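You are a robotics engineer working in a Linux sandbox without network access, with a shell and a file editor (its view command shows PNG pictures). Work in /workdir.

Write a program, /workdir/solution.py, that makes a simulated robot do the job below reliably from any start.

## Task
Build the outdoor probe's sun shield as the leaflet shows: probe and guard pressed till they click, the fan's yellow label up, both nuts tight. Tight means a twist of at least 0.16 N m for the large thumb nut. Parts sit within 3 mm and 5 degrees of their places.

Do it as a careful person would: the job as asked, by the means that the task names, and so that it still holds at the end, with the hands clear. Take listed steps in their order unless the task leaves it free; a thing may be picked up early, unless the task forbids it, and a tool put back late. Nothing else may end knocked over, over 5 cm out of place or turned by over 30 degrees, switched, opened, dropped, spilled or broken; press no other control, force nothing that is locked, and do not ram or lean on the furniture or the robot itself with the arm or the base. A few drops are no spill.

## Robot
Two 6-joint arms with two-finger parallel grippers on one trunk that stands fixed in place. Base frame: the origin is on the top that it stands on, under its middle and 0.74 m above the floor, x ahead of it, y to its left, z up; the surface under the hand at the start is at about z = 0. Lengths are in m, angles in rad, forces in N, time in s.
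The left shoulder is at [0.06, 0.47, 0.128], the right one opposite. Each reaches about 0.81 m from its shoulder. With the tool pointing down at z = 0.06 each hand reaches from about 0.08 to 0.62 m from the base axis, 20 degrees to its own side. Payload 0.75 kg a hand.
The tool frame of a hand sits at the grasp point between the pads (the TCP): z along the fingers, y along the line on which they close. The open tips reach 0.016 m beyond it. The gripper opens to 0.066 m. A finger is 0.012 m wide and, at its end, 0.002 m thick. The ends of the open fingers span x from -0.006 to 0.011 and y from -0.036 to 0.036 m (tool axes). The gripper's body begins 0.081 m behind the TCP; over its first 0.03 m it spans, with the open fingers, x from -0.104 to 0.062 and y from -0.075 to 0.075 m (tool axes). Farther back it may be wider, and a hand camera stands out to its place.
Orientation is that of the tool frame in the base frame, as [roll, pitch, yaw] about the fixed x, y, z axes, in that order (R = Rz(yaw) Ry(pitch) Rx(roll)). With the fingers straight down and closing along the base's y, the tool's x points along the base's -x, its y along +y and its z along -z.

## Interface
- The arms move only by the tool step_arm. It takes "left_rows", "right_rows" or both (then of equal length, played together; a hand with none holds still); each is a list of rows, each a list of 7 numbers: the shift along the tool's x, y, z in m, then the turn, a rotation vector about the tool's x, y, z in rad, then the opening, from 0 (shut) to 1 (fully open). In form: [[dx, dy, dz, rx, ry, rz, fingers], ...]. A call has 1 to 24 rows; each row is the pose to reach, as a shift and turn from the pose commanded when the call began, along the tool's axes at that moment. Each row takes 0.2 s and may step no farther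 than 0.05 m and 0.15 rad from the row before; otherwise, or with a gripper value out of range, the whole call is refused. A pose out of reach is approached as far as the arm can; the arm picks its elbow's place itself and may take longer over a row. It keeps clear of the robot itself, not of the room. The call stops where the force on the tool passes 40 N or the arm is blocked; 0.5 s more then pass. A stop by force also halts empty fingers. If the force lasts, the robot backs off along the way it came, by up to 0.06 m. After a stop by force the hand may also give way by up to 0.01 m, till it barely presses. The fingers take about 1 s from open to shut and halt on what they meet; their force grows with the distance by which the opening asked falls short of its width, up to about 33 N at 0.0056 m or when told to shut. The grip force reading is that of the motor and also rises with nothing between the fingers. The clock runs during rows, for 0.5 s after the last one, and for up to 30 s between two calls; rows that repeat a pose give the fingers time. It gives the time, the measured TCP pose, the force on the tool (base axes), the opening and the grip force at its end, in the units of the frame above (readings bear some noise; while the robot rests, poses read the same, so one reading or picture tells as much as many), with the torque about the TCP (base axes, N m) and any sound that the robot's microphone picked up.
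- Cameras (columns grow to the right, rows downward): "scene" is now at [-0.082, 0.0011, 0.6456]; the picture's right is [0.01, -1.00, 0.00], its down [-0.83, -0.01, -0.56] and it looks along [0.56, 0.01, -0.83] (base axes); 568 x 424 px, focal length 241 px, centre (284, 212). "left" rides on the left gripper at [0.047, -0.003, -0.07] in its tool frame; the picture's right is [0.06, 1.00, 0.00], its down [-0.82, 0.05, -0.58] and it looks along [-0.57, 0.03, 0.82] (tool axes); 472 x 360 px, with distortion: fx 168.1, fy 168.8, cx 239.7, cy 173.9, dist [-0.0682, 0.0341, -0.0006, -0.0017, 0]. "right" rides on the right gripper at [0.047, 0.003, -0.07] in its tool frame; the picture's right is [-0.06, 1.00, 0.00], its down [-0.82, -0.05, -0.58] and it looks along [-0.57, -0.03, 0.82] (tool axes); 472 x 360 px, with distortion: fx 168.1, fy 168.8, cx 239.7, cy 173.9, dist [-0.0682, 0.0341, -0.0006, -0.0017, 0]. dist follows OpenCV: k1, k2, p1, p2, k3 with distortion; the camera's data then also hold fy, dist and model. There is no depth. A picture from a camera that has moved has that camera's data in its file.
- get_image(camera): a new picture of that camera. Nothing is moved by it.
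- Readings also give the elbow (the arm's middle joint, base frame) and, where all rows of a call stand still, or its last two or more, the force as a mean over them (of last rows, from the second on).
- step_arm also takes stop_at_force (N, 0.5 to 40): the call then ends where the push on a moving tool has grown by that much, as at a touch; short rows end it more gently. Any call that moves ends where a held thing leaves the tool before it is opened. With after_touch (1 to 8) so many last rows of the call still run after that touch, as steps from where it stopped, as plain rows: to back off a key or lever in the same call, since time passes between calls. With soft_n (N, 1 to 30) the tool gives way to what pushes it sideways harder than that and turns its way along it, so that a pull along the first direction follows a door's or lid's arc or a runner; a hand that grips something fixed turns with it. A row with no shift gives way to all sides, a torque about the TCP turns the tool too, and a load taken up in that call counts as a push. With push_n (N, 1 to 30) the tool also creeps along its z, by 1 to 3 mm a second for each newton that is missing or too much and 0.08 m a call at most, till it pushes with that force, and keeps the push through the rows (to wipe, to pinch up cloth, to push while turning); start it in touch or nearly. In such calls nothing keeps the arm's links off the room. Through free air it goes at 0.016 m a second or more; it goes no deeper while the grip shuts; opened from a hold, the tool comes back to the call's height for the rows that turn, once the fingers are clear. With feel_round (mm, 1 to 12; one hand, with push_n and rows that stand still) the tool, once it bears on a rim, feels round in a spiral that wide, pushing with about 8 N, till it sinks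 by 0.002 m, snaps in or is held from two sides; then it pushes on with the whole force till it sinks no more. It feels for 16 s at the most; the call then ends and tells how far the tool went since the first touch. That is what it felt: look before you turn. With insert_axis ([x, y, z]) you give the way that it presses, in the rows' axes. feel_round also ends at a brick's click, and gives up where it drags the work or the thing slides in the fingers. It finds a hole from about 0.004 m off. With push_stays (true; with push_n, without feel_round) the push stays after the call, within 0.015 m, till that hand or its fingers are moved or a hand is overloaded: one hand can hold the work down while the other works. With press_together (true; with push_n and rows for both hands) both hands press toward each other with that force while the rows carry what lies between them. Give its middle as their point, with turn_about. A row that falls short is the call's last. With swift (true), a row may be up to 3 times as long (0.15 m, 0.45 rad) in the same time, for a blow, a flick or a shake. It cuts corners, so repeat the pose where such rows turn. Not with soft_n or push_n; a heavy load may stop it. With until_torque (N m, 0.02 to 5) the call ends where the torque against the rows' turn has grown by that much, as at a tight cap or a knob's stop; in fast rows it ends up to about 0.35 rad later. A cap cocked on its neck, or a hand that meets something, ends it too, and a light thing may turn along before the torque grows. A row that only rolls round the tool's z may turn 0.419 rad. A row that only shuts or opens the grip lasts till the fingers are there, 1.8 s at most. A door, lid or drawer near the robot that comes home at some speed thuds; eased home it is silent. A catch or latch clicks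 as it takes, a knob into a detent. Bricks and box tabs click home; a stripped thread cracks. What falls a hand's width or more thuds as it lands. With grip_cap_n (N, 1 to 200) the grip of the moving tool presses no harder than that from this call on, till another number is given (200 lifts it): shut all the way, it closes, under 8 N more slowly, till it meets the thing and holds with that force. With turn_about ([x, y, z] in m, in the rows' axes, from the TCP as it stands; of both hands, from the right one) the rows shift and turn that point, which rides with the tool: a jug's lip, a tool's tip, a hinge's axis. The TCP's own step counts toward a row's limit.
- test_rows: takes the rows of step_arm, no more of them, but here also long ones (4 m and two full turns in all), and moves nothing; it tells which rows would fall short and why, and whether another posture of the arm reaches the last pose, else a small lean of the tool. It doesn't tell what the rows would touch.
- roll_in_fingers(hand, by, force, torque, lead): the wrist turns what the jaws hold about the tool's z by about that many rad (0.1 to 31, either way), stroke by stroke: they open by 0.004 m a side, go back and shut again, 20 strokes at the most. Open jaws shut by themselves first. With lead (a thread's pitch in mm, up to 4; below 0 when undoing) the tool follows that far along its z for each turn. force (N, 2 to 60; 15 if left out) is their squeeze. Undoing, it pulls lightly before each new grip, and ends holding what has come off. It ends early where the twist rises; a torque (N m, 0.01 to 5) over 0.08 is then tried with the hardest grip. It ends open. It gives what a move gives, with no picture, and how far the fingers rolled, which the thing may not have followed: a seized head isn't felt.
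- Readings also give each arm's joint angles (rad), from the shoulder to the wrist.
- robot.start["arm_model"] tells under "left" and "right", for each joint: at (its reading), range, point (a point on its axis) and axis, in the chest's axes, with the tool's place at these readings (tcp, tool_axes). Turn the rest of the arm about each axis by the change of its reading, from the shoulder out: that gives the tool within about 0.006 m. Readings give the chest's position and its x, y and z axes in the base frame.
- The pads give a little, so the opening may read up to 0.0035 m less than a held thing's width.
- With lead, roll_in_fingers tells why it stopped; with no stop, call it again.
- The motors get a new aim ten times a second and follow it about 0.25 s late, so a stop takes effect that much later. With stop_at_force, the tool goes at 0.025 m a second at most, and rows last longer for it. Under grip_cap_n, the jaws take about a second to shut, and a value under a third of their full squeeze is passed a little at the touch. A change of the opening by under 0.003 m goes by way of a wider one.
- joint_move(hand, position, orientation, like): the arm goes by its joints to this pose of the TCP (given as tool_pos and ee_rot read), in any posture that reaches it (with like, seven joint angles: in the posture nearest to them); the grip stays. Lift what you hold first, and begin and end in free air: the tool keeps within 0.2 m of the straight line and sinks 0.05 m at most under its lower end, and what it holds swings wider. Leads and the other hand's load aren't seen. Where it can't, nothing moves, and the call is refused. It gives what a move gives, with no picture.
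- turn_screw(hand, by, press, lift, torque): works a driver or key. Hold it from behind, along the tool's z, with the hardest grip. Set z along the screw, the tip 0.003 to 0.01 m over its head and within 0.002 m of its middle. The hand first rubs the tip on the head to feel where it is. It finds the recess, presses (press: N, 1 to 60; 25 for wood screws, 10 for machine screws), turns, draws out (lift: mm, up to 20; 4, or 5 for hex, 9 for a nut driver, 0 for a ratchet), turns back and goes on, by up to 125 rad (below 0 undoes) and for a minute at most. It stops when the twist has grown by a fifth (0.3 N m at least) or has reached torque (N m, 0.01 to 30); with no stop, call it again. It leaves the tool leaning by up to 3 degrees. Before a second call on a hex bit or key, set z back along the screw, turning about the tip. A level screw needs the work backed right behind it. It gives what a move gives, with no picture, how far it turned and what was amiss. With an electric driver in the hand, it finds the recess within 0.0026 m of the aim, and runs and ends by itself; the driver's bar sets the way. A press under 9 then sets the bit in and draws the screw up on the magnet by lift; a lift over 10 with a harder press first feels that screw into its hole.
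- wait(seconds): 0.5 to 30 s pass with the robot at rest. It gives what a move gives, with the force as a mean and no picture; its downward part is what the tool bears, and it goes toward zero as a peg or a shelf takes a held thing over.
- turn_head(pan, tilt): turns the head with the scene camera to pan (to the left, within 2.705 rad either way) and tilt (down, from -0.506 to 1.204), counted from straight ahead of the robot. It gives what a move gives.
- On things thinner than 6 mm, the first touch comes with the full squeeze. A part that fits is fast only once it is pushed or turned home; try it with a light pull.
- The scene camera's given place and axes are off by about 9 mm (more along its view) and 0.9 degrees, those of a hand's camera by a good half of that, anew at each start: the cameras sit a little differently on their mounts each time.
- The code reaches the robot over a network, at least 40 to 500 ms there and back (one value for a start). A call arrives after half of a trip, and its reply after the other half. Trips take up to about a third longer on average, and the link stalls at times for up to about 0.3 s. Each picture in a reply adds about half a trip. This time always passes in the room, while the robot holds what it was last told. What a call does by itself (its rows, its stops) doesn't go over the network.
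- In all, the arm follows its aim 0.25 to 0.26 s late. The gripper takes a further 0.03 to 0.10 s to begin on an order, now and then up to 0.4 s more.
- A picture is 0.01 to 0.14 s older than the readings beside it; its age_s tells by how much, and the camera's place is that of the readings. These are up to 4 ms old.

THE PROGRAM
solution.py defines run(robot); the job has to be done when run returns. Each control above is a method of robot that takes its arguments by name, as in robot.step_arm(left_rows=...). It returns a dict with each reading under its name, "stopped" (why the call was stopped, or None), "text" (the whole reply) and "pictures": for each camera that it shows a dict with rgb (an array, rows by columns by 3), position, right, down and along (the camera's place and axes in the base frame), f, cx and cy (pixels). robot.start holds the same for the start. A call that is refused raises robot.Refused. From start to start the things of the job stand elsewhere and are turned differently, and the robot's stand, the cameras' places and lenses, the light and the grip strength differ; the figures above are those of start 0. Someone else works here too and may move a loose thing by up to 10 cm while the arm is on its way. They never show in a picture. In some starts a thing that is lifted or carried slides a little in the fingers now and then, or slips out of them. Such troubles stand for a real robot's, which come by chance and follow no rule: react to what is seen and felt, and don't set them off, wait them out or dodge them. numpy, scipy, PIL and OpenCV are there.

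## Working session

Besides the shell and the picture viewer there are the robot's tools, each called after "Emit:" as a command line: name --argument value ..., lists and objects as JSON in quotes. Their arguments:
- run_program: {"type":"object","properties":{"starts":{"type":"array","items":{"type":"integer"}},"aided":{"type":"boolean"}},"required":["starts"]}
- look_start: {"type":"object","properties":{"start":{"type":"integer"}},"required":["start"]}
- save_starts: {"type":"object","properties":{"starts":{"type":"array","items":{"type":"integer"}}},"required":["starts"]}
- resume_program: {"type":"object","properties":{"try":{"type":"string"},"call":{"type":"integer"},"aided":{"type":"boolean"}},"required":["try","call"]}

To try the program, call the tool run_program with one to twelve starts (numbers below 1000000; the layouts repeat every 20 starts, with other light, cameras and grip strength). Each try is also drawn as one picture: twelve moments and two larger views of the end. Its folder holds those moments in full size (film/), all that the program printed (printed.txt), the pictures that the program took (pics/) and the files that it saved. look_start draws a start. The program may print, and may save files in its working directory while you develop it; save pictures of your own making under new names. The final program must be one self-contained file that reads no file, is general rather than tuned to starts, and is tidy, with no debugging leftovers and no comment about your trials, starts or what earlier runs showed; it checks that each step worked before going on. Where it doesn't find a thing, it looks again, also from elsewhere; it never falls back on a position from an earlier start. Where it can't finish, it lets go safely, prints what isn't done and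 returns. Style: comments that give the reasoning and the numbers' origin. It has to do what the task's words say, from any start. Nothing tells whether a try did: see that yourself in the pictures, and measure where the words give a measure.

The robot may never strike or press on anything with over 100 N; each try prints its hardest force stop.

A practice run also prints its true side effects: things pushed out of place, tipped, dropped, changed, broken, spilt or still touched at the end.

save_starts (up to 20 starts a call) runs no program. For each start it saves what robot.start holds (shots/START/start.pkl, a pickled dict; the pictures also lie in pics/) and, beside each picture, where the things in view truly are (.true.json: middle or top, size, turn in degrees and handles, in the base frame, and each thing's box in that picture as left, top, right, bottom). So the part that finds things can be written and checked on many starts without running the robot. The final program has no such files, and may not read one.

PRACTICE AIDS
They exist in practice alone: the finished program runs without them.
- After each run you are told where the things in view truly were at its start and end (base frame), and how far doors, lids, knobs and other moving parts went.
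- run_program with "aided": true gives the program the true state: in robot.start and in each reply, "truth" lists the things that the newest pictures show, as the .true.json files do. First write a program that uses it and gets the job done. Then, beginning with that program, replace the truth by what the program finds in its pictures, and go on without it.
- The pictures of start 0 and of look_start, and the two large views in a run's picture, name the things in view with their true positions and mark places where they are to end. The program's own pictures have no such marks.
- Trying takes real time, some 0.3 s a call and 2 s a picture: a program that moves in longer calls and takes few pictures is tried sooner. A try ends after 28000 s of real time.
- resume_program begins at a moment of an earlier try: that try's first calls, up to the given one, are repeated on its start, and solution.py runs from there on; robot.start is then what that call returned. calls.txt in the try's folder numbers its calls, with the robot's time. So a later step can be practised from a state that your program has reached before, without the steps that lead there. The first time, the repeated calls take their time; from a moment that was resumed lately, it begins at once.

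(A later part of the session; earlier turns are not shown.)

```bash
cd /workdir && cat src/30_shapes.py src/40_arm.py
```

```text
# ----------------------------------------------------------------------------
# The parts' outlines as an eye sees them. Sizes are measured from close pictures;
# each part's axes begin in the middle of its underside, x along its rod holes.
# ----------------------------------------------------------------------------

RODS = ((38 * MM, 0.0), (-38 * MM, 0.0))
ROD_TOP, SOCKET_TOP, COLLAR_TOP = 146 * MM, 25 * MM, 36 * MM
BOARD_HALF, BOARD_FLOOR, BOARD_RIM = 145 * MM, 5 * MM, 9 * MM  # the green boards that parts lie on


def drum(eye, radius, bottom, top, contrast, lid=None, bore=0.0, count=24):
    """A cylinder. Where an end shows, so do its `bore` and, with the contrast `lid`, its near edge."""
    edges = [flanks(radius, bottom + MM, top - MM, eye, int((top - bottom) / (2.5 * MM)), contrast)]
    for height, end_shows in ((bottom, eye[2] < bottom), (top, eye[2] > top)):
        rim = circle(radius, height, count, contrast)
        near = facing(rim, eye)
        edges.append(rim[near < -0.05] if end_shows else rim[near > 0.1])
        if end_shows and lid is not None:
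            edges.append(circle(radius, height, count, lid)[near > 0.1])
        if end_shows and bore:
            edges.append(circle(bore, height, 12, DARKER))
    return np.vstack(edges)


def square(half, height, count, contrast):
    side = segment((half, -0.85 * half, height), (half, 0.85 * half, height), (1, 0, 0), count, contrast)
    return np.vstack([moved(side, upright(0, 0, 0, k * np.pi / 2)) for k in range(4)])


def moved(edges, T):
    return outline(apply(T, edges[:, :3]), edges[:, 3:6] @ T[:3, :3].T, edges[:, 6:9] @ T[:3, :3].T, edges[:, 9:])


def short_spacer_shape(eye):
    return drum(eye, 6.4 * MM, 0, 16 * MM, DARKER, bore=3.3 * MM)


def long_spacer_shape(eye):
    return drum(eye, 6.4 * MM, 0, 38 * MM, ANY, lid=LIGHTER, bore=3.2 * MM)


def probe_shape(eye):
    plug = clear_of(drum(eye, 3.6 * MM, 0, 6 * MM, DARKER), eye, 6.5 * MM, 6 * MM, 24 * MM)
    body = clear_of(drum(eye, 5.8 * MM, 6 * MM, 24.3 * MM, DARKER), eye, 3.5 * MM, 25 * MM, 43 * MM)
    return np.vstack([plug, body, flanks(2.75 * MM, 31 * MM, 41 * MM, eye, 4, ANY)])


def seated_probe_shape(eye):
    """Against the dark foot the probe's round steel tip shows best."""
    aside = unit(np.cross(UP, eye))
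    angles = np.linspace(0.2, np.pi - 0.2, 12)[:, None]
    outward = np.cos(angles) * aside + np.sin(angles) * np.cross(unit(eye - UP * 40 * MM), aside)
    tip = outline(UP * 40.25 * MM + 2.75 * MM * outward, np.cross(outward, unit(eye - UP * 40 * MM)), outward, LIGHTER)
    return np.vstack([tip, flanks(2.75 * MM, 28 * MM, 40 * MM, eye, 6, LIGHTER),
                      flanks(5.8 * MM, 9 * MM, 23 * MM, eye, 6, DARKER)])


def guard_shape(eye):
    body = clear_of(drum(eye, 6.3 * MM, 0, 21 * MM, BRONZE), eye, 6 * MM, 21.5 * MM, 30 * MM)
    cap = circle(4.8 * MM, 24.5 * MM, 16, BRONZE)
    return np.vstack([body, cap[facing(cap, eye) < 0]])


def nut_shape(eye):
    return drum(eye, 12.1 * MM, 4 * MM, 14 * MM, ANY, lid=ANY, bore=3.3 * MM, count=36)


def fan_shape(eye):
    low, high = square(20 * MM, 0, 8, DARKER), square(20 * MM, 20 * MM, 8, DARKER)
    return np.vstack([low[facing(low, eye) > 0.05], high[facing(high, eye) < 0], circle(9.5 * MM, 20 * MM, 20, YELLOW)])


def plate_rim(eye):
    rim = circle(60 * MM, 6.4 * MM, 60, LIGHTER)
    return rim[facing(rim, eye, 55 * DEG) > 0.08]  # the slope above hides the far side from low eyes


def plate_shape(eye, bore=0.0):
    """What the white plates share: the rim, the rod holes if near enough to show, and a bore."""
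    edges = [plate_rim(eye)]
    if bore:
        edges.append(circle(bore, 14 * MM, 30, DULLER))
    if length(eye) ** 2 < 0.45 * eye[2]:
        edges += [circle(3.7 * MM, 14 * MM, 10, DULLER, rod) for rod in RODS]
    return np.vstack(edges)


def ring_shape(eye):
    return plate_shape(eye, 25 * MM)


def deck_shape(eye):
    bore = circle(16.5 * MM, 14 * MM, 24, DULLER)
    at_frame = bore[:, :2] + (eye - bore[:, :3])[:, :2] * 10 * MM / max(eye[2] - 14 * MM, MM)
    return np.vstack([clear_of(plate_shape(eye), eye, 28 * MM, 14 * MM, 24 * MM), bore[abs(at_frame).max(1) < 20 * MM]])


def roof_shape(eye):
    return clear_of(plate_shape(eye), eye, 10 * MM, 14 * MM, 28 * MM)


def rod_shape(eye, rod, bottom):
    """A rod's sides tell its bearing from the eye, its chamfered top how far away it is."""
    top = circle(2.5 * MM, ROD_TOP - 0.3 * MM, 24, ANY, rod)
    return np.vstack([top[facing(top, eye) < 0],
                      flanks(2.85 * MM, bottom, ROD_TOP - MM, eye, 3 + int((ROD_TOP - bottom) / (4 * MM)), ANY, rod)])


def foot_rim(eye):
    return drum(eye, 65 * MM, MM, 11.2 * MM, DARKER, count=80)


def foot_shape(eye):
    edges = np.vstack([foot_rim(eye), drum(eye, 10.4 * MM, 12 * MM, SOCKET_TOP, DARKER, bore=4.4 * MM)]
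                      + [circle(6.6 * MM, COLLAR_TOP, 12, LIGHTER, rod) for rod in RODS])
    for rod in RODS:
        edges = clear_of(edges, eye, 4.2 * MM, 0, ROD_TOP, rod)
    return np.vstack([edges] + [rod_shape(eye, rod, COLLAR_TOP + 8 * MM) for rod in RODS])


def board_shape(eye):
    low, high = square(BOARD_HALF, 0.7 * MM, 16, GREENER), square(BOARD_HALF, BOARD_RIM, 16, GREENER)
    return np.vstack([low[facing(low, eye) > 0], high[facing(high, eye) < 0]])


def fingers_shape(opening):
    """In the tool's axes: the far inner edge, the near outer edge and the end of each finger."""
    edges = np.vstack([segment(np.multiply(start, MM), np.multiply(end, MM), outward, count, DARKER)
                       for start, end, outward, count in (((-2, 0.2, 13.5), (-21, 5.5, -38.6), (-0.7, -0.7, 0), 24),
                                                          ((9, 2.3, 14.5), (15.2, 16, -16.4), (0.7, 0.7, 0), 24),
                                                          ((0, 0, 15.9), (8, 0, 15.9), (0, -0.7, 0.7), 5))])
    edges[:, 1] += opening / 2
    return np.vstack([edges, edges * ([1, -1, 1] * 3 + [1, 1, 1])])


class Kind:
    """A sort of part (sizes in mm, angles in degrees).

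    The fingers go round one of `grips`, across `width`, leaning by one of `leans` (best first).
    `square_on` is the step between the headings that the shape allows them, and `period` the
    least turn after which the part looks the same; 0 stands for any.
    """

    def __init__(self, name, shape, radius, height, width, grips, leans, square_on=0, period=0):
        self.name, self.shape = name, shape
        self.radius, self.height, self.width = radius * MM, height * MM, width * MM
        self.grips, self.leans = np.array(grips) * MM, np.array(leans) * DEG
        self.square_on, self.period = square_on * DEG, period * DEG


# A slender part is held aslant: then a rod passes beside the hand's body, and the camera sees the
# part's lower end. The fan is held high, so that the fingertips stay above the deck's frame.
ASLANT, STEEP = (30, 36, 42), (0, 10, 20)
SHORT = Kind("short spacer", short_spacer_shape, 6.5, 16, 13, [(0, 0, 9.5)], ASLANT)
LONG = Kind("long spacer", long_spacer_shape, 6.5, 38, 13, [(0, 0, 18)], ASLANT)
PROBE = Kind("probe", probe_shape, 6, 43, 12, [(0, 0, 16)], ASLANT)
GUARD = Kind("probe guard", guard_shape, 6.5, 25, 13, [(0, 0, 13)], ASLANT)
NUT = Kind("thumb nut", nut_shape, 12.5, 14, 25, [(0, 0, 9)], STEEP)
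FAN = Kind("fan", fan_shape, 28, 20, 40, [(0, 0, 14.5)], STEEP, 90, 90)
RING = Kind("louvre ring", ring_shape, 60, 14, 35, [(0, 42.5, 4), (0, -42.5, 4)], (0,), 180, 180)
DECK = Kind("fan deck", deck_shape, 60, 24, 47, [(0, 0, 18.5)], (0, 10), 180, 180)
ROOF = Kind("roof", roof_shape, 60, 28, 18, [(0, 0, 20.5)], (20, 10, 30, 40), 0, 180)
FOOT = Kind("foot", foot_shape, 65, 12, 0, [], (), 0, 180)
PLATES = (RING, DECK, ROOF)


class Part:
    def __init__(self, kind, place):
        self.kind, self.pose = kind, place

    @property
    def position(self):
        return self.pose[:3, 3]

    def gap_to(self, point):
        """How far a point lies outside the part, seen from above."""
        return length((point - self.position)[..., :2]) - self.kind.radius

    def shape(self, eye):
        """The outline in the axes that the pose is given in."""
        return moved(self.kind.shape(apply(inverse(self.pose), eye)), self.pose)

    def hull(self):
        """Points on the part that the hands must keep clear of."""
        kind = self.kind
        if kind in PLATES:
            hoops = [(60, 3), (60, 6.5), (49, 14), (37, 14), (25, 14)] + {DECK: [(28, 24)], ROOF: [(9, 28)]}.get(kind, [])
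            hoops = np.array(hoops) * MM
        else:
            hoops = [(kind.radius, height) for height in np.arange(kind.height, 0, -6 * MM)]
        return apply(self.pose, np.vstack([hoop(radius, height) for radius, height in hoops]))


def hoop(radius, height, centre=(0.0, 0.0)):
    return circle(radius, height, 6 + int(radius / MM * 0.8), ANY, centre)[:, :3]


# ----------------------------------------------------------------------------
# An arm: its errors, its moves and its camera
# ----------------------------------------------------------------------------

MOUNT = {"left": twist((0.0473, -0.0028, -0.0700, -0.4898, -0.4617, 1.4594)),
         "right": twist((0.0472, 0.0028, -0.0699, -0.4691, -0.4980, 1.5745))}
WIDEST = 66 * MM
STIFFNESS = np.array([150, 265, 200, 80, 90, 10])  # N m per rad, from the joints' lag under load
# Stepping single joints to and fro shows where they rest: so far past their aim by the arm's
# weight, and so far short of it by friction (rad).
SAG, SLACK = np.array([0, 0.016, 0.008, 0, 0, 0]), np.array([0.0015, 0.0095, 0.0035, 0, 0, 0])
ROW_SHIFT, ROW_TURN, CALL_ROWS = 0.04, 0.14, 24  # just inside what step_arm accepts
PINCH = np.array([3.8, 0.0, 14.0]) * MM  # in the tool's axes, between the very tips: they touch first
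ON_AXIS = PINCH * (0, 0, 1)  # a nut is held on the axis that the wrist rolls about


def between(a, b, share):
    """The pose that lies this share of the way from a to b."""
    turn = rot_exp(share * rot_log(b[:3, :3] @ a[:3, :3].T))
    return pose(a[:3, 3] + share * (b[:3, 3] - a[:3, 3]), turn @ a[:3, :3])


def apart(a, b):
    """The distance and the angle between two poses."""
    return length(a[:3, 3] - b[:3, 3]), length(rot_log(a[:3, :3].T @ b[:3, :3]))


def pinching(point, heading, lean, pinch=PINCH):
    """The tool's pose that has the fingertips round this point."""
    turn = hand_rotation(heading, lean)
    return pose(point - turn @ pinch, turn)


def finger_boxes(opening):
    """The fingers as boxes (low and high corner, tool axes); they thicken from the tips up."""
    boxes, half, levels = [], opening / 2 / MM, (16, 12, 8, 2, -5, -13, -22, -34, -81)
    for high, low in zip(levels, levels[1:]):
        back, front, thick = (np.interp(low, (-50, -18, 16), size)
                              for size in ((-27, -13.5, -1.3), (27, 15.5, 8.7), (25, 16.7, 2)))
        inner = half + 0.1 * (16 - high)
        boxes += [((back, inner, low), (front, half + thick, high)), ((back, -half - thick, low), (front, -inner, high))]
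    return np.array(boxes) * MM


# The rest of the hand: wrist, rail, camera, and the bracket opposite the camera.
BODY_BOXES = np.array([((-31, -40, -200), (31, 40, -81)), ((-18, -75, -108), (18, 75, -81)),
                       ((25, -10, -97), (62, 10, -76)), ((-60, -13, -140), (-30, 13, -90)),
                       ((-108, -22, -145), (-60, 22, -100))]) * MM


class Arm:
    """Takes and gives true poses of the tool; what the motors read and are told stays inside."""

    def __init__(self, robot, side):
        self.robot, self.side = robot, side
        # The joints' zeros (the wrist's by some degrees) and the shoulder's pose are not known.
        self.errors = Unknown([0.015, 0.01, 0.012, 0.05, 0.035, 0.06] + [6 * MM] * 3 + [0.006] * 3)
        self.mount = Body(MOUNT[side], [6 * MM] * 3 + [0.01] * 3)
        self.of_fingers = []  # the sightings that the mount is measured by
        self.fingers = WIDEST
        self.load = self.hold = None  # the part in the hand, and its pose in the tool's axes
        self.heard = ""
        self.note(robot.start)
        self.aim_at_reading()

    def note(self, reply):
        self.reply = reply
        turn = Rotation.from_euler("xyz", reply[self.side + "_ee_rot"]).as_matrix()
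        self.joints = backward(pose(reply[self.side + "_tool_pos"] - SHOULDER[self.side], turn))
        self.opening = reply[self.side + "_opening"]
        self.force = np.array(reply.get(self.side + "_mean force", reply[self.side + "_ft_force"]))
        self.heard += reply["text"]

    def aim_at_reading(self):
        """After a stop the robot aims at where it is."""
        self.told, self.wanted, self.drive = self.joints, self.joints, np.zeros(6)
        self.goal, self.trim = self.pose, np.zeros(3)

    def anchor(self):
        """Rows count from the robot's last aim; where that is not known, give it one outright."""
        here = forward(self.joints)
        self.aim_at_reading()
        self.note(self.robot.joint_move(hand=self.side, position=(here[:3, 3] + SHOULDER[self.side]).tolist(),
                                        orientation=Rotation.from_matrix(here[:3, :3]).as_euler("xyz").tolist()))

    @property
    def base(self):
        return shifted(twist(self.errors.value[6:]), SHOULDER[self.side])

    def pose_at(self, joints):
        return self.base @ forward(joints + self.errors.value[:6])

    @property
    def pose(self):
        return self.pose_at(self.joints)

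    def joints_for(self, T):
        return backward(inverse(self.base) @ T) - self.errors.value[:6]

    def bearing(self, point):
        """The direction in which a point lies from the shoulder."""
        return np.arctan2(*(point[:2] - SHOULDER[self.side][:2])[::-1])

    def spare_reach(self, T):
        return FULL_STRETCH - length(wrist_of(inverse(self.base) @ T))

    def reaches(self, T, spare=8 * MM):
        joints = self.joints_for(T)
        return self.spare_reach(T) > spare and np.all((joints > JOINT_MIN) & (joints < JOINT_MAX))

    def raised(self, T, height):
        """This pose with the fingertips at least so high, drawn in as far as the reach demands."""
        T = shifted(T, UP * max(0.0, height - apply(T, PINCH)[2]))
        while self.spare_reach(T) < 6 * MM:
            T = shifted(T, rot_z(self.bearing(wrist_of(T))) @ (-3 * MM, 0, 0))
        return T

    def line(self, start, goal, step):
        """Poses along a straight line, at most `step` apart."""
        far, turn = apart(start, goal)
        count = int(np.ceil(max(far / step, turn / ROW_TURN) - 1e-3))
        return [between(start, goal, (k + 1) / count) for k in range(count)]

    def sweep(self, start, goal):
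        """Poses that take each joint evenly to the goal, so that none meets its limit."""
        start, end = self.joints_for(start), self.joints_for(goal)
        poses = [forward(q) for q in np.linspace(start, end, 9)]
        rows = 8 * max(np.max(np.divide(apart(a, b), (ROW_SHIFT, ROW_TURN))) for a, b in zip(poses, poses[1:]))
        shares = np.cumsum([0.3, 0.7] + [1.0] * int(rows - 0.6) + [0.6, 0.25])  # eased at both ends
        return [self.pose_at(start + (end - start) * share) for share in shares / shares[-1]]

    def send(self, aims, rest=1, **options):
        """Give the motors these aims, then rest for some rows. Gives whether nothing stopped the arm."""
        aims = [forward(q) for q in [self.told] + aims]
        aims = [T for a, b in zip(aims, aims[1:]) for T in self.line(a, b, 1.2 * ROW_SHIFT) or [b]] + aims[-1:] * rest
        for first in range(0, len(aims), CALL_ROWS):
            steps = [inverse(forward(self.told)) @ T for T in aims[first:first + CALL_ROWS]]
            rows = [np.r_[T[:3, 3], rot_log(T[:3, :3]), self.fingers / WIDEST].tolist() for T in steps]
            self.note(self.robot.step_arm(**{self.side + "_rows": rows}, **options))
            if self.reply["stopped"]:
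                self.aim_at_reading()
                return False
            self.told = backward(aims[first + len(steps) - 1])
        return True

    def play(self, poses, **options):
        """Go through these poses; each joint's aim leads by its slack, the way that it is going."""
        aims = []
        for self.goal in poses:
            wanted = self.joints_for(shifted(self.goal, self.trim))
            self.drive = np.clip(self.drive + (wanted - self.wanted) / 0.001, -1, 1)
            self.wanted = wanted
            aims.append(wanted - SAG + SLACK * self.drive)
        return self.send(aims, **options)

    def slide(self, goal, step=0.02, **options):
        return self.play(self.line(self.goal, goal, step) or [goal], **options)

    def rise(self, by, step=0.01):
        return self.slide(shifted(self.goal, UP * by), step)

    def grip(self, opening, **options):
        self.fingers = min(opening, WIDEST)
        self.send([], **options)

    def roll(self, angle, step=0.4, **options):
        """Roll the wrist alone to this reading; such rows may be three times as long as others."""
        turns = np.linspace(0, angle - self.told[5], 1 + int(np.ceil(abs(angle - self.told[5]) / step)))[1:]
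        rows = [[0, 0, 0, 0, 0, float(turn), self.fingers / WIDEST] for turn in turns]
        self.note(self.robot.step_arm(**{self.side + "_rows": rows}, **options))
        if self.reply["stopped"]:
            self.aim_at_reading()
            return False
        self.told, self.wanted = np.r_[self.told[:5], angle], np.r_[self.wanted[:5], angle]
        self.goal = self.goal @ upright(0, 0, 0, turns[-1])
        return True

    def miss(self, goal, point=PINCH):
        """By how much a point that rides with the tool is off from where `goal` would have it."""
        return apply(self.pose, point) - apply(goal, point)

    def sink_to(self, goal, point=PINCH, within=0.8 * MM, steer=0.7):
        """Come straight down on the goal. Gives whether the hand got there.

        Friction leaves the tool off its aim by an amount that stays much the same while it sinks,
        so ever shorter steps, each making up for the last one's error, end within half a millimetre.
        """
        stalled = 0.0
        for _ in range(9):
            height = self.miss(goal, point)[2]
            if height < within:
                return True
            if stalled > 4 * MM or self.force[2] > 7:  # sinking freely it reads 1 to 4 N
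                break
            short = 0.35 * height if height > 5 * MM else 0.0
            if not self.slide(shifted(goal, UP * short), max(height / 4, 1.5 * MM)):
                break
            gained = height - self.miss(goal, point)[2]
            stalled = stalled + height - short if gained < 0.25 * (height - short) else 0.0
            self.trim -= self.miss(self.goal, point) * ((0, 0, 1) if stalled else (steer, steer, 1))
        return False

    def press(self, newtons, point=PINCH):
        """Bear straight down from where the hand is; with 0 newtons, just let the joints go slack.

        An aim straight below would push as hard outward as down, so each joint is wound up by
        its own share of the force.
        """
        height = apply(self.pose, point)[2]
        levers = np.array([apply(self.pose_at(self.joints + 1e-5 * axis), point)[2] - height for axis in np.eye(6)]) / 1e-5
        self.send(list(np.linspace(self.told, self.joints - SAG - newtons * levers / STIFFNESS
                                   - SLACK * np.sign(newtons * levers.round(2)), 4)[1:]))
        self.wanted, self.goal, self.trim = self.joints, self.pose, np.zeros(3)

    def look(self):
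        """A picture from the hand's camera, placed by the present reading."""
        return self.view_of(self.robot.get_image(camera=self.side)["pictures"][self.side])

    def view_of(self, picture):
        joints, rounding = self.joints, Unknown([0.15 * MM] * 3 + [0.001] * 3)
        view = View(picture, lambda: self.pose_at(joints) @ twist(rounding.value) @ self.mount.pose,
                    [self.errors, self.mount.change, rounding])
        view.opening = self.opening
        view.hidden = self.behind_fingers(view)
        return view

    def behind_fingers(self, view):
        hidden = np.zeros(view.hidden.shape, np.uint8)
        for box in finger_boxes(view.opening):
            seen = apply(inverse(self.mount.pose), grid(*np.linspace(*box, 4).T))
            corners = np.clip(view.pixels(seen[seen[:, 2] > 8 * MM]), -2000, 2000)
            cv2.fillConvexPoly(hidden, cv2.convexHull(corners.round().astype(np.int32)), 1)
        return cv2.dilate(hidden, np.ones((3, 3))) > 0

    def measure_mount(self, views):
        """The fingers, seen at two openings, show how the camera sits on the hand."""
        self.of_fingers = [Sighting(view, lambda eye, view=view: fingers_shape(view.opening),
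                                    lambda: inverse(self.mount.pose), [self.mount.change], masked=False) for view in views]
        fit(self.of_fingers, [self.mount.change], (16, 12, 8, 5, 3, 2, 1.5))
```

```bash
cd /workdir && cat src/50_room.py src/60_finding.py src/65_survey.py
```

```text
# ----------------------------------------------------------------------------
# The shield as far as it is built
# ----------------------------------------------------------------------------

PLATE_THICKNESS, PLATE_TOP = 2.4 * MM, 14 * MM


class Stack:
    """The foot and what is on it. The foot is loose, so its pose is measured afresh for each part."""

    def __init__(self, place):
        self.pose = place
        self.fitted = []  # parts, with poses in the foot's axes
        self.levels = [COLLAR_TOP, COLLAR_TOP]  # how high each rod is filled

    @property
    def position(self):
        return self.pose[:3, 3]

    def hull(self):
        rods = [hoop(3 * MM, height, rod) for rod in RODS for height in np.arange(ROD_TOP, 12 * MM, -8 * MM)]
        foot = [hoop(65 * MM, 4 * MM), hoop(65 * MM, 12 * MM), hoop(45 * MM, 12 * MM), hoop(10.5 * MM, SOCKET_TOP)]
        return apply(self.pose, np.vstack(rods + foot + [part.hull() for part in self.fitted]))

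    def rims(self, eye):
        """What shows of the stack however it is turned: the foot's rim and the uppermost plate's."""
        plates = [part for part in self.fitted if part.kind in PLATES]
        if not plates:
            return foot_rim(eye)
        top = plates[-1].position
        return np.vstack([clear_of(foot_rim(eye), eye, RING.radius + MM, plates[0].position[2], top[2] + PLATE_TOP),
                          moved(plate_rim(eye - top), pose(top))])

    def shape(self, eye):
        """The outline of the uppermost plate (at first of the foot), the rods and the spacers on them."""
        plates = [k for k, part in enumerate(self.fitted) if part.kind in PLATES]
        if plates:
            edges, above = self.fitted[plates[-1]].shape(eye), self.fitted[plates[-1] + 1:]
            for rod in RODS:
                edges = clear_of(edges, eye, 3.5 * MM, 0, ROD_TOP, rod)
            edges = np.vstack([edges] + [rod_shape(eye, rod, level + 2 * MM)
                                         for rod, level in zip(RODS, self.levels) if level < ROD_TOP])
        else:
            edges, above = foot_shape(eye), self.fitted
        for part in sorted(above, key=lambda part: -length(part.position - eye)):
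            edges = clear_of(edges, eye, part.kind.radius + MM, part.position[2],
                             part.position[2] + part.kind.height + MM, part.position[:2])
            if part.kind in (SHORT, NUT):
                edges = np.vstack([edges, clear_of(part.shape(eye), eye, 4 * MM, 0, ROD_TOP, part.position[:2])])
        return edges


# ----------------------------------------------------------------------------
# What is where, and ways for the hands that keep clear of it
# ----------------------------------------------------------------------------

def gap_to(points, boxes, enough=0.025):
    """The least distance from any of the points to any of the boxes, up to `enough`; below 0 inside."""
    points = points[np.all((points > boxes[:, 0].min(0) - enough) & (points < boxes[:, 1].max(0) + enough), 1)]
    beyond = np.maximum(boxes[:, 0] - points[:, None], points[:, None] - boxes[:, 1])
    return np.min(length(np.maximum(beyond, 0)) + np.minimum(beyond.max(2), 0), initial=enough)


BODY_CORNERS = np.vstack([grid(*box.T) for box in BODY_BOXES])
TRUNK = np.vstack([hoop(0.05, height)[::3] for height in np.arange(0, 0.4, 0.02)])
RIM = np.vstack([grid(span(BOARD_HALF, 3 * MM), [BOARD_HALF, BOARD_HALF - 4 * MM], [BOARD_RIM]) @ rot_z(k * np.pi / 2)
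                 for k in range(4)])


class Room:
    def __init__(self):
        self.loose, self.boards, self.stack = [], [], None
        self.furniture = np.zeros((0, 3))
        self.surveyed = False  # whether all is still thought to be where it was seen

    def inside_rim(self, point):
        """How far a point lies inside the edge of a board; below 0 on the wood."""
        return max((BOARD_HALF - abs(apply(inverse(board), point)[:2]).max() for board in self.boards), default=-1.0)

    def on_ground(self, point):
        return upright(*point[:2], BOARD_FLOOR if self.inside_rim(point) > 0 else 0.0)

    def obstacles(self, but=None):
        things = [part for part in self.loose + [self.stack] if part not in (but, None)]
        return np.vstack([TRUNK, self.furniture] + [apply(board, RIM) for board in self.boards]
                         + [thing.hull() for thing in things])

    @staticmethod
    def gaps(points, poses, opening, load=None):
        """The least gaps on these poses: at the fingers with their load, and at the hand's body."""
        near = np.vstack([apply(inverse(T), points[length(points - apply(T, -0.06 * UP)) < 0.18]) for T in poses])
        at_fingers = gap_to(near, finger_boxes(opening))
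        at_body = min(gap_to(near, BODY_BOXES), min(apply(T, BODY_CORNERS)[:, 2].min() for T in poses) - 0.012)
        if load is not None:
            kind, hold = load
            near = apply(inverse(hold), near)
            at_fingers = min(at_fingers, gap_to(np.c_[length(near[:, :2]), near[:, 2]],
                                                np.array([[(-1, 0), (kind.radius, kind.height)]])))
        return np.array([at_fingers, at_body])

    def ease(self, arm, points, poses, opening):
        """How well a straight way down suits an arm (more is better), or None if it cannot go it."""
        if not (arm.reaches(poses[0]) and arm.reaches(poses[-1])):
            return None
        gaps = self.gaps(points, poses, opening)
        if gaps.min() < 0:
            return None
        return np.minimum(gaps, (6 * MM, 20 * MM)) @ (2, 1) - 1.5 * MM * abs(arm.joints_for(poses[0])[5])

    def travel(self, arm, goal):
        """Up, across and down to the goal, by the lowest way that keeps 2 cm from everything.

        The way always ends sinking by more than the joints' slack, so the hand is ready to sink on.
        """
        points, ways = self.obstacles(), []
        load = arm.load and (arm.load.kind, arm.hold)
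        opening = max(arm.opening, arm.fingers)
        enough = min(0.02, self.gaps(points, [arm.goal, goal], opening, load).min() - MM)
        lowest = apply(goal, PINCH)[2] + 0.02
        for height in sorted({max(lowest, height) for height in (0.07, 0.11, 0.15, 0.19, 0.22)}):
            up, over = arm.raised(arm.goal, height), arm.raised(goal, height)
            way = arm.line(arm.goal, up, 0.025) + arm.sweep(up, over) + arm.line(over, goal, 0.02)
            fine = [T for a, b in zip([arm.goal] + way, way) for T in arm.line(a, b, 0.015)]
            ways.append((self.gaps(points, fine, opening, load).min(), way))
            if ways[-1][0] >= enough:
                break
        gap, way = max(ways, key=lambda way: way[0])
        if gap < min(enough, 6 * MM):
            raise Setback("no free way for the hand")
        arm.trim = np.zeros(3)
        if not arm.play(way[:-1] + [between(way[-2], goal, 0.7), goal]):
            raise Setback("the arm was stopped on its way")
        arm.trim = -arm.miss(goal)


# ----------------------------------------------------------------------------
# Finding things in pictures
# ----------------------------------------------------------------------------

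CELL = 2 * MM
TABLE = grid(np.arange(370) * CELL, np.arange(-280, 280) * CELL, [0]).reshape(370, 560, 3)  # all that is in reach


def tints(rgb):
    """Green over red and green over blue, as logarithms, so whatever the brightness.

    They are about (-0.2, 0.3) on the wood, (0.3, 0.2) on the boards, (0, 0) on white and grey
    things and (-0.3, 0.9) on brass, bronze and the fan's label.
    """
    logs = np.log(rgb + 8)
    return logs[..., 1] - logs[..., 0], logs[..., 1] - logs[..., 2]


def is_black(rgb):
    return rgb.max(-1) < 70


def is_golden(rgb):
    return tints(rgb)[1] > 0.55


def is_silvery(rgb):
    return (rgb[..., 2] > 90) & (abs(rgb[..., 0] - rgb[..., 2]) < 0.25 * rgb[..., 1]) & (tints(rgb)[0] < 0.15)


# A small part's telling colour, and where on the part to look for it.
COLOURS = {SHORT: (is_black, hoop(4 * MM, 10 * MM)), PROBE: (is_black, hoop(3.5 * MM, 14 * MM)),
           GUARD: (is_golden, hoop(3 * MM, 14 * MM)), NUT: (is_golden, hoop(8 * MM, 12 * MM)),
           FAN: (is_golden, hoop(5 * MM, 20 * MM)), LONG: (is_silvery, hoop(4.8 * MM, 38 * MM))}


def nearest_views(views, point, count=4):
    seeing = [view for view in views if apply(inverse(view.place()), point)[2] > 0.04 and view.shows(view.project(point), 12)]
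    return sorted(seeing, key=lambda view: length(view.place()[:3, 3] - point))[:count]


def likeness(views, shape, place, shifts=np.zeros((1, 3))):
    """For each shift of a thing, how well its outline shows, 0 to 1; near views count most."""
    total, weights = np.zeros(len(shifts)), 1e-9
    for view in views:
        camera = inverse(view.place())
        eye = inverse(camera @ place)[:3, 3]
        total += edge_score(view, camera @ place, shape(eye), shifts @ camera[:3, :3].T) / length(eye) ** 2
        weights += 1 / length(eye) ** 2
    return total / weights


def search(views, shape, places, half=0.0, step=MM):
    """The best likeness in a square round any of these poses, and the pose that has it."""
    shifts = grid(span(half, step), span(half, step), [0])
    scores = np.array([likeness(views, shape, place, shifts) for place in places])
    which, where = np.unravel_index(np.argmax(scores), scores.shape)
    return scores.max(), shifted(places[which], shifts[where])


def turned(place, period, step):
    """This pose turned about the vertical, in steps through one period."""
    return [pose(place[:3, 3], rot_z(yaw) @ place[:3, :3]) for yaw in np.arange(0, period or step, step)]


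def find_discs(scene, shape, count, apart_from=()):
    """The places where a large round outline shows best in the picture of the whole table."""
    found = [search([scene], shape, [pose(middle)], 0.04, 2.5 * MM) for middle in TABLE[60::40, 20::40].reshape(-1, 3)]
    places = list(apart_from)
    for _, place in sorted(found, key=lambda option: -option[0]):
        if all(apart(place, other)[0] > 0.09 for other in places):
            places.append(place)
    return places[len(apart_from):][:count]


def find_boards(scene):
    green = tints(sample(scene.rgb, scene.project(TABLE + UP * BOARD_FLOOR)))[0] > 0.15
    boards = []
    for contour in cv2.findContours(green.astype(np.uint8), cv2.RETR_EXTERNAL, cv2.CHAIN_APPROX_SIMPLE)[0]:
        middle, sides, angle = cv2.minAreaRect(TABLE[contour[:, 0, 1], contour[:, 0, 0], :2].astype(np.float32))
        if np.allclose(sides, 2 * BOARD_HALF, rtol=0.12):
            boards.append(upright(*middle, 0, angle * DEG))
    return boards


def find_open_table(scene):
    """The cells of the wood and the boards, with all that they enclose; the rest is furniture."""
    plan = sample(scene.rgb, scene.project(TABLE))
    green, yellow = tints(plan)
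    plain = cv2.medianBlur((((green > 0.15) | (yellow - green > 0.3)) & ~is_black(plan)).astype(np.uint8), 7)
    labels, _ = ndimage.label(cv2.morphologyEx(plain, cv2.MORPH_OPEN, np.ones((5, 5))))
    return ndimage.binary_fill_holes(labels == np.argmax(np.bincount(labels[labels > 0])))


def furniture_round(open_table):
    """Points on the furniture that borders the open table.

    Straight ahead stands the leaflet, 0.27 m high and leaning back by 1 in 4. Nothing else is
    higher than the basket, whose wall flares by 2 cm up to its rim at 0.086 m.
    """
    outside = cv2.morphologyEx((~open_table).astype(np.uint8), cv2.MORPH_OPEN, np.ones((9, 9))) > 0
    ahead = outside & (TABLE[..., 0] > 0.4) & (TABLE[..., 0] < 0.66) & (abs(TABLE[..., 1] - 0.1) < 0.35)
    away = ndimage.distance_transform_edt(~(outside & ~ahead)) * CELL
    edge = TABLE[ahead & ~ndimage.binary_erosion(ahead)][::4]
    return np.vstack([edge + (height / 4, 0, height) for height in np.arange(0, 0.28, 0.015)]
                     + [TABLE[abs(away - height / 4.3) < CELL / 2][::3] + UP * height for height in np.linspace(0.011, 0.086, 6)]
                     + [TABLE[::8, ::8][away[::8, ::8] < 0.015] + UP * 0.086])


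def oddness(view, pixels):
    """How much the picture differs there from what surrounds it."""
    plain = cv2.medianBlur(view.rgb.astype(np.uint8), 31).astype(np.float32)
    odd = np.tanh(length(np.log((view.rgb + 10) / (plain + 10))))
    return cv2.GaussianBlur(np.sqrt(sample(odd, pixels)), (0, 0), 2)


def holeness(view, pixels):
    """How much it looks like a dark hole in a bright ring: a long spacer's sides mirror the table."""
    ring = (abs(length(grid(span(3, 1), span(3, 1))) - 4.8 * MM / CELL) < 0.5).reshape(7, 7).astype(np.uint8)
    blue = sample(view.rgb[..., 2].copy(), pixels)
    return np.clip((cv2.erode(blue, ring) - blue) / 60, 0, 1)


def find_spots(views, allowed, measure, height, least, count):
    """The allowed cells where a measure, taken at this height and averaged over the views, peaks."""
    total, weights = 0.0, 1e-9
    for view in views:
        seen = apply(inverse(view.place()), TABLE + UP * height).astype(np.float32)
        pixels = view.pixels(seen)
        weight = view.shows(pixels) * (seen[..., 2] > 0.04) / (seen ** 2).sum(-1)
        total, weights = total + weight * measure(view, pixels), weights + weight
    plan = total / weights
    peaks = (plan == ndimage.maximum_filter(plan, 9)) & (plan > least) & allowed
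    return TABLE[peaks][np.argsort(-plan[peaks])[:count]]


def guess_at(views, kind, place):
    """How much what stands near this place looks like a part of this kind, and its pose if so."""
    step = max(1.2 * MM, kind.radius / 10)
    score, place = search(views, kind.shape, turned(place, kind.period, 15 * DEG), max(5 * MM, 0.6 * kind.radius), step)
    has_colour, patch = COLOURS[kind]
    return score + 0.3 * np.mean([has_colour(sample(view.rgb, view.project(apply(place, patch)))) for view in views]), place


def find_small_parts(views, room, allowed, kinds):
    """The best matches for these kinds, and the spots where something else stands out."""
    odd = find_spots(views, allowed, oddness, 12 * MM, 0.55, 45)
    holes = find_spots(views, allowed, holeness, LONG.height + BOARD_FLOOR / 2, 0.15, 20)
    guesses = []
    for spot, tried in [(spot, set(kinds) - {LONG}) for spot in odd] + [(spot, set(kinds) & {LONG}) for spot in holes]:
        near = nearest_views(views, spot + UP * 0.02, 3)
        guesses += [(*guess_at(near, kind, room.on_ground(spot)), kind) for kind in tried if near]
    parts, missing = [], list(kinds)
    for score, place, kind in sorted(guesses, key=lambda guess: -guess[0]):
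        if score > 0.5 and kind in missing and all(part.gap_to(place[:3, 3]) > kind.radius / 2 for part in parts):
            parts.append(Part(kind, place))
            parts[-1].score = score
            missing.remove(kind)
    find_small_parts.guesses = guesses
    return parts, [spot for spot in odd if all(part.gap_to(spot) > 0.01 for part in parts)]


def name_plates(views, places, kinds):
    """The rings show a wide bore; of the other two, the roof has the lighter middle."""
    def wide_bore(place):
        return likeness(nearest_views(views, place[:3, 3]), lambda eye: circle(25 * MM, 14 * MM, 30, DULLER), place)[0]

    def lightness(place):
        return np.mean([sample(view.rgb, view.project(apply(place, hoop(8 * MM, 14 * MM))))[:, 2]
                        for view in nearest_views(views, place[:3, 3])])

    rings = kinds.count(RING)
    places = sorted(places, key=wide_bore, reverse=True)
    places[rings:] = sorted(places[rings:], key=lightness)
    return [Part(kind, search(nearest_views(views, place[:3, 3]), kind.shape, turned(place, np.pi, 3 * DEG))[1])
            for kind, place in zip(sorted(kinds, key=PLATES.index), places)]


# ----------------------------------------------------------------------------
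# Looking round: what is where, and how the arms' readings err
# ----------------------------------------------------------------------------

# Where the hands look from (fingertips' x and y, heading, lean): above the rods' height, so that
# between them they see the whole table within reach, nearly every place from two sides or more.
LOOKOUTS = {"left": [(0.27, 0.29, 80, 10), (0.37, 0.40, 5, 12), (0.31, 0.27, -60, 15), (0.46, 0.16, -15, 20),
                     (0.44, 0.02, -80, 20), (0.29, 0.04, -50, 20), (0.20, 0.06, -110, 15), (0.22, 0.19, -175, 12)],
            "right": [(0.30, -0.22, -75, 10), (0.37, -0.29, 10, 12), (0.50, -0.29, -5, 25), (0.56, -0.22, 25, 30),
                      (0.42, -0.10, 35, 22), (0.31, -0.13, 75, 20), (0.19, -0.14, 120, 15), (0.23, -0.26, 175, 12)]}


class Surveyor:
    def __init__(self, robot):
        self.robot = robot
        self.arms = self.left, self.right = Arm(robot, "left"), Arm(robot, "right")
        self.room = Room()
        self.head = None  # the scene camera's pose
        self.calibrated = False

    def park(self, arm):
        """Straight ahead of its own shoulder, an arm is out of the other's way and out of sight."""
        rest = pose(SHOULDER[arm.side] + (0.28, 0, 0.11), hand_rotation(0))
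        if apart(arm.goal, rest)[0] > 0.04:
            self.room.travel(arm, rest)

    def go(self, arm, goal):
        self.park(self.right if arm is self.left else self.left)
        self.room.travel(arm, goal)

    def look_from_head(self):
        for arm in self.arms:
            self.park(arm)
        if self.head is None:
            self.robot.turn_head(pan=0.0, tilt=1.1)  # the whole table is then in the picture
        picture = self.robot.get_image(camera="scene")["pictures"]["scene"]
        if self.head is None:
            axes = np.c_[picture["right"], picture["down"], picture["along"]]
            self.head = Body(pose(picture["position"], rot_exp(rot_log(axes))), [0.012] * 3 + [0.9 * DEG] * 3)
        return View(picture, lambda: self.head.pose, [self.head.change])

    def look_round(self, arm, aside):
        views = []
        for x, y, heading, lean in LOOKOUTS[arm.side]:
            arm.fingers = WIDEST
            self.go(arm, pinching((x, y, ROD_TOP + 0.03), heading * DEG + aside, lean * DEG))
            views.append(arm.look())
            if len(views) == 6 and not self.calibrated:  # here the fingers stand against the light room
                arm.grip(0.02, rest=2)
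                arm.measure_mount([views[-1], arm.look()])
        for view in views:
            view.hidden = arm.behind_fingers(view)
        return views

    def fit_landmarks(self, scene, views, landmarks):
        """Give the poses of (shape, rough pose) pairs; the first time, also learn the arms' errors.

        The scene camera puts things up to 3 cm off and a wrist may be 7 degrees off, which makes
        some 25 pixels in the near views. These come first, the farther ones once all is close.
        """
        def sightings(within):
            return [sight(view, shape, body) for (shape, _), body in zip(landmarks, bodies) for view in views + [scene]
                    if view is scene or apart(view.place(), body.pose)[0] < within]

        bodies = [Body(place, [0.03, 0.03, 1e-5, 1e-5, 1e-5, 0.05 if shape is board_shape else 1e-4])
                  for shape, place in landmarks]
        unknowns = [body.change for body in bodies]
        if self.calibrated:
            fit(sightings(0.5), unknowns, (8, 5, 3, 2))
        else:
            unknowns += [self.head.change] + [arm.errors for arm in self.arms]
            fit(sightings(0.45), unknowns, (28, 24, 20, 16, 12, 8, 5))
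            fit(sightings(0.6), unknowns, (8, 6, 4, 3))
            unknowns += [arm.mount.change for arm in self.arms] + [view.unknowns[-1] for view in views]
            share = fit(sightings(0.6) + self.left.of_fingers + self.right.of_fingers, unknowns, (3, 2, 1.5))
            for arm in self.arms:
                arm.goal = arm.pose_at(arm.wanted)
            if share < 0.6:
                raise Setback("the pictures do not agree with each other")
            self.calibrated = True
        return [upright(*body.pose[:2, 3], body.guess[2, 3], yaw_of(body.pose)) for body in bodies]

    def make_out(self, scene, views, kinds):
        """Fill the room with the boards, the stack, the furniture and the loose parts of these kinds."""
        room, stack = self.room, self.room.stack or Stack(np.eye(4))
        plate_kinds = [kind for kind in kinds if kind in PLATES]
        room.boards = find_boards(scene)
        foot = find_discs(scene, stack.rims, 1)
        plates = [room.on_ground(place[:3, 3]) for place in find_discs(scene, plate_rim, len(plate_kinds), foot)]
        foot, *places = self.fit_landmarks(scene, views, [(stack.rims, foot[0])] + [(plate_rim, place) for place in plates]
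                                           + [(board_shape, board) for board in room.boards])
        plates, room.boards = places[:len(plates)], places[len(plates):]
        turns = turned(upright(*foot[:3, 3], yaw_of(stack.pose) - np.pi / 2), np.pi, 2 * DEG)
        stack.pose = search(nearest_views(views, foot[:3, 3] + UP * 0.06), stack.shape, turns)[1]
        room.stack, room.loose = stack, name_plates(views + [scene], plates, plate_kinds)

        open_table = find_open_table(scene)
        allowed = ndimage.binary_erosion(open_table, iterations=3)
        for thing in room.loose + [stack]:
            allowed &= length((TABLE - thing.position)[..., :2]) > FOOT.radius
        small, others = find_small_parts(views, room, allowed, [kind for kind in kinds if kind not in PLATES])
        room.loose += small
        # What else stands out within a board is a peg or a cup of the board's own.
        room.furniture = np.vstack([furniture_round(open_table)] + [hoop(7 * MM, 15 * MM, spot[:2]) for spot in others
                                                                    if room.inside_rim(spot) > 0.015])

    def survey(self, kinds):
        """Find all that is still to be fitted; while something is missing, look again, turned aside."""
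        for aside in (0.0, 0.4, -0.4):
            scene = self.look_from_head()
            self.make_out(scene, self.look_round(self.right, aside) + self.look_round(self.left, aside), kinds)
            if len(self.room.loose) == len(kinds):
                break
        self.room.surveyed = True
```

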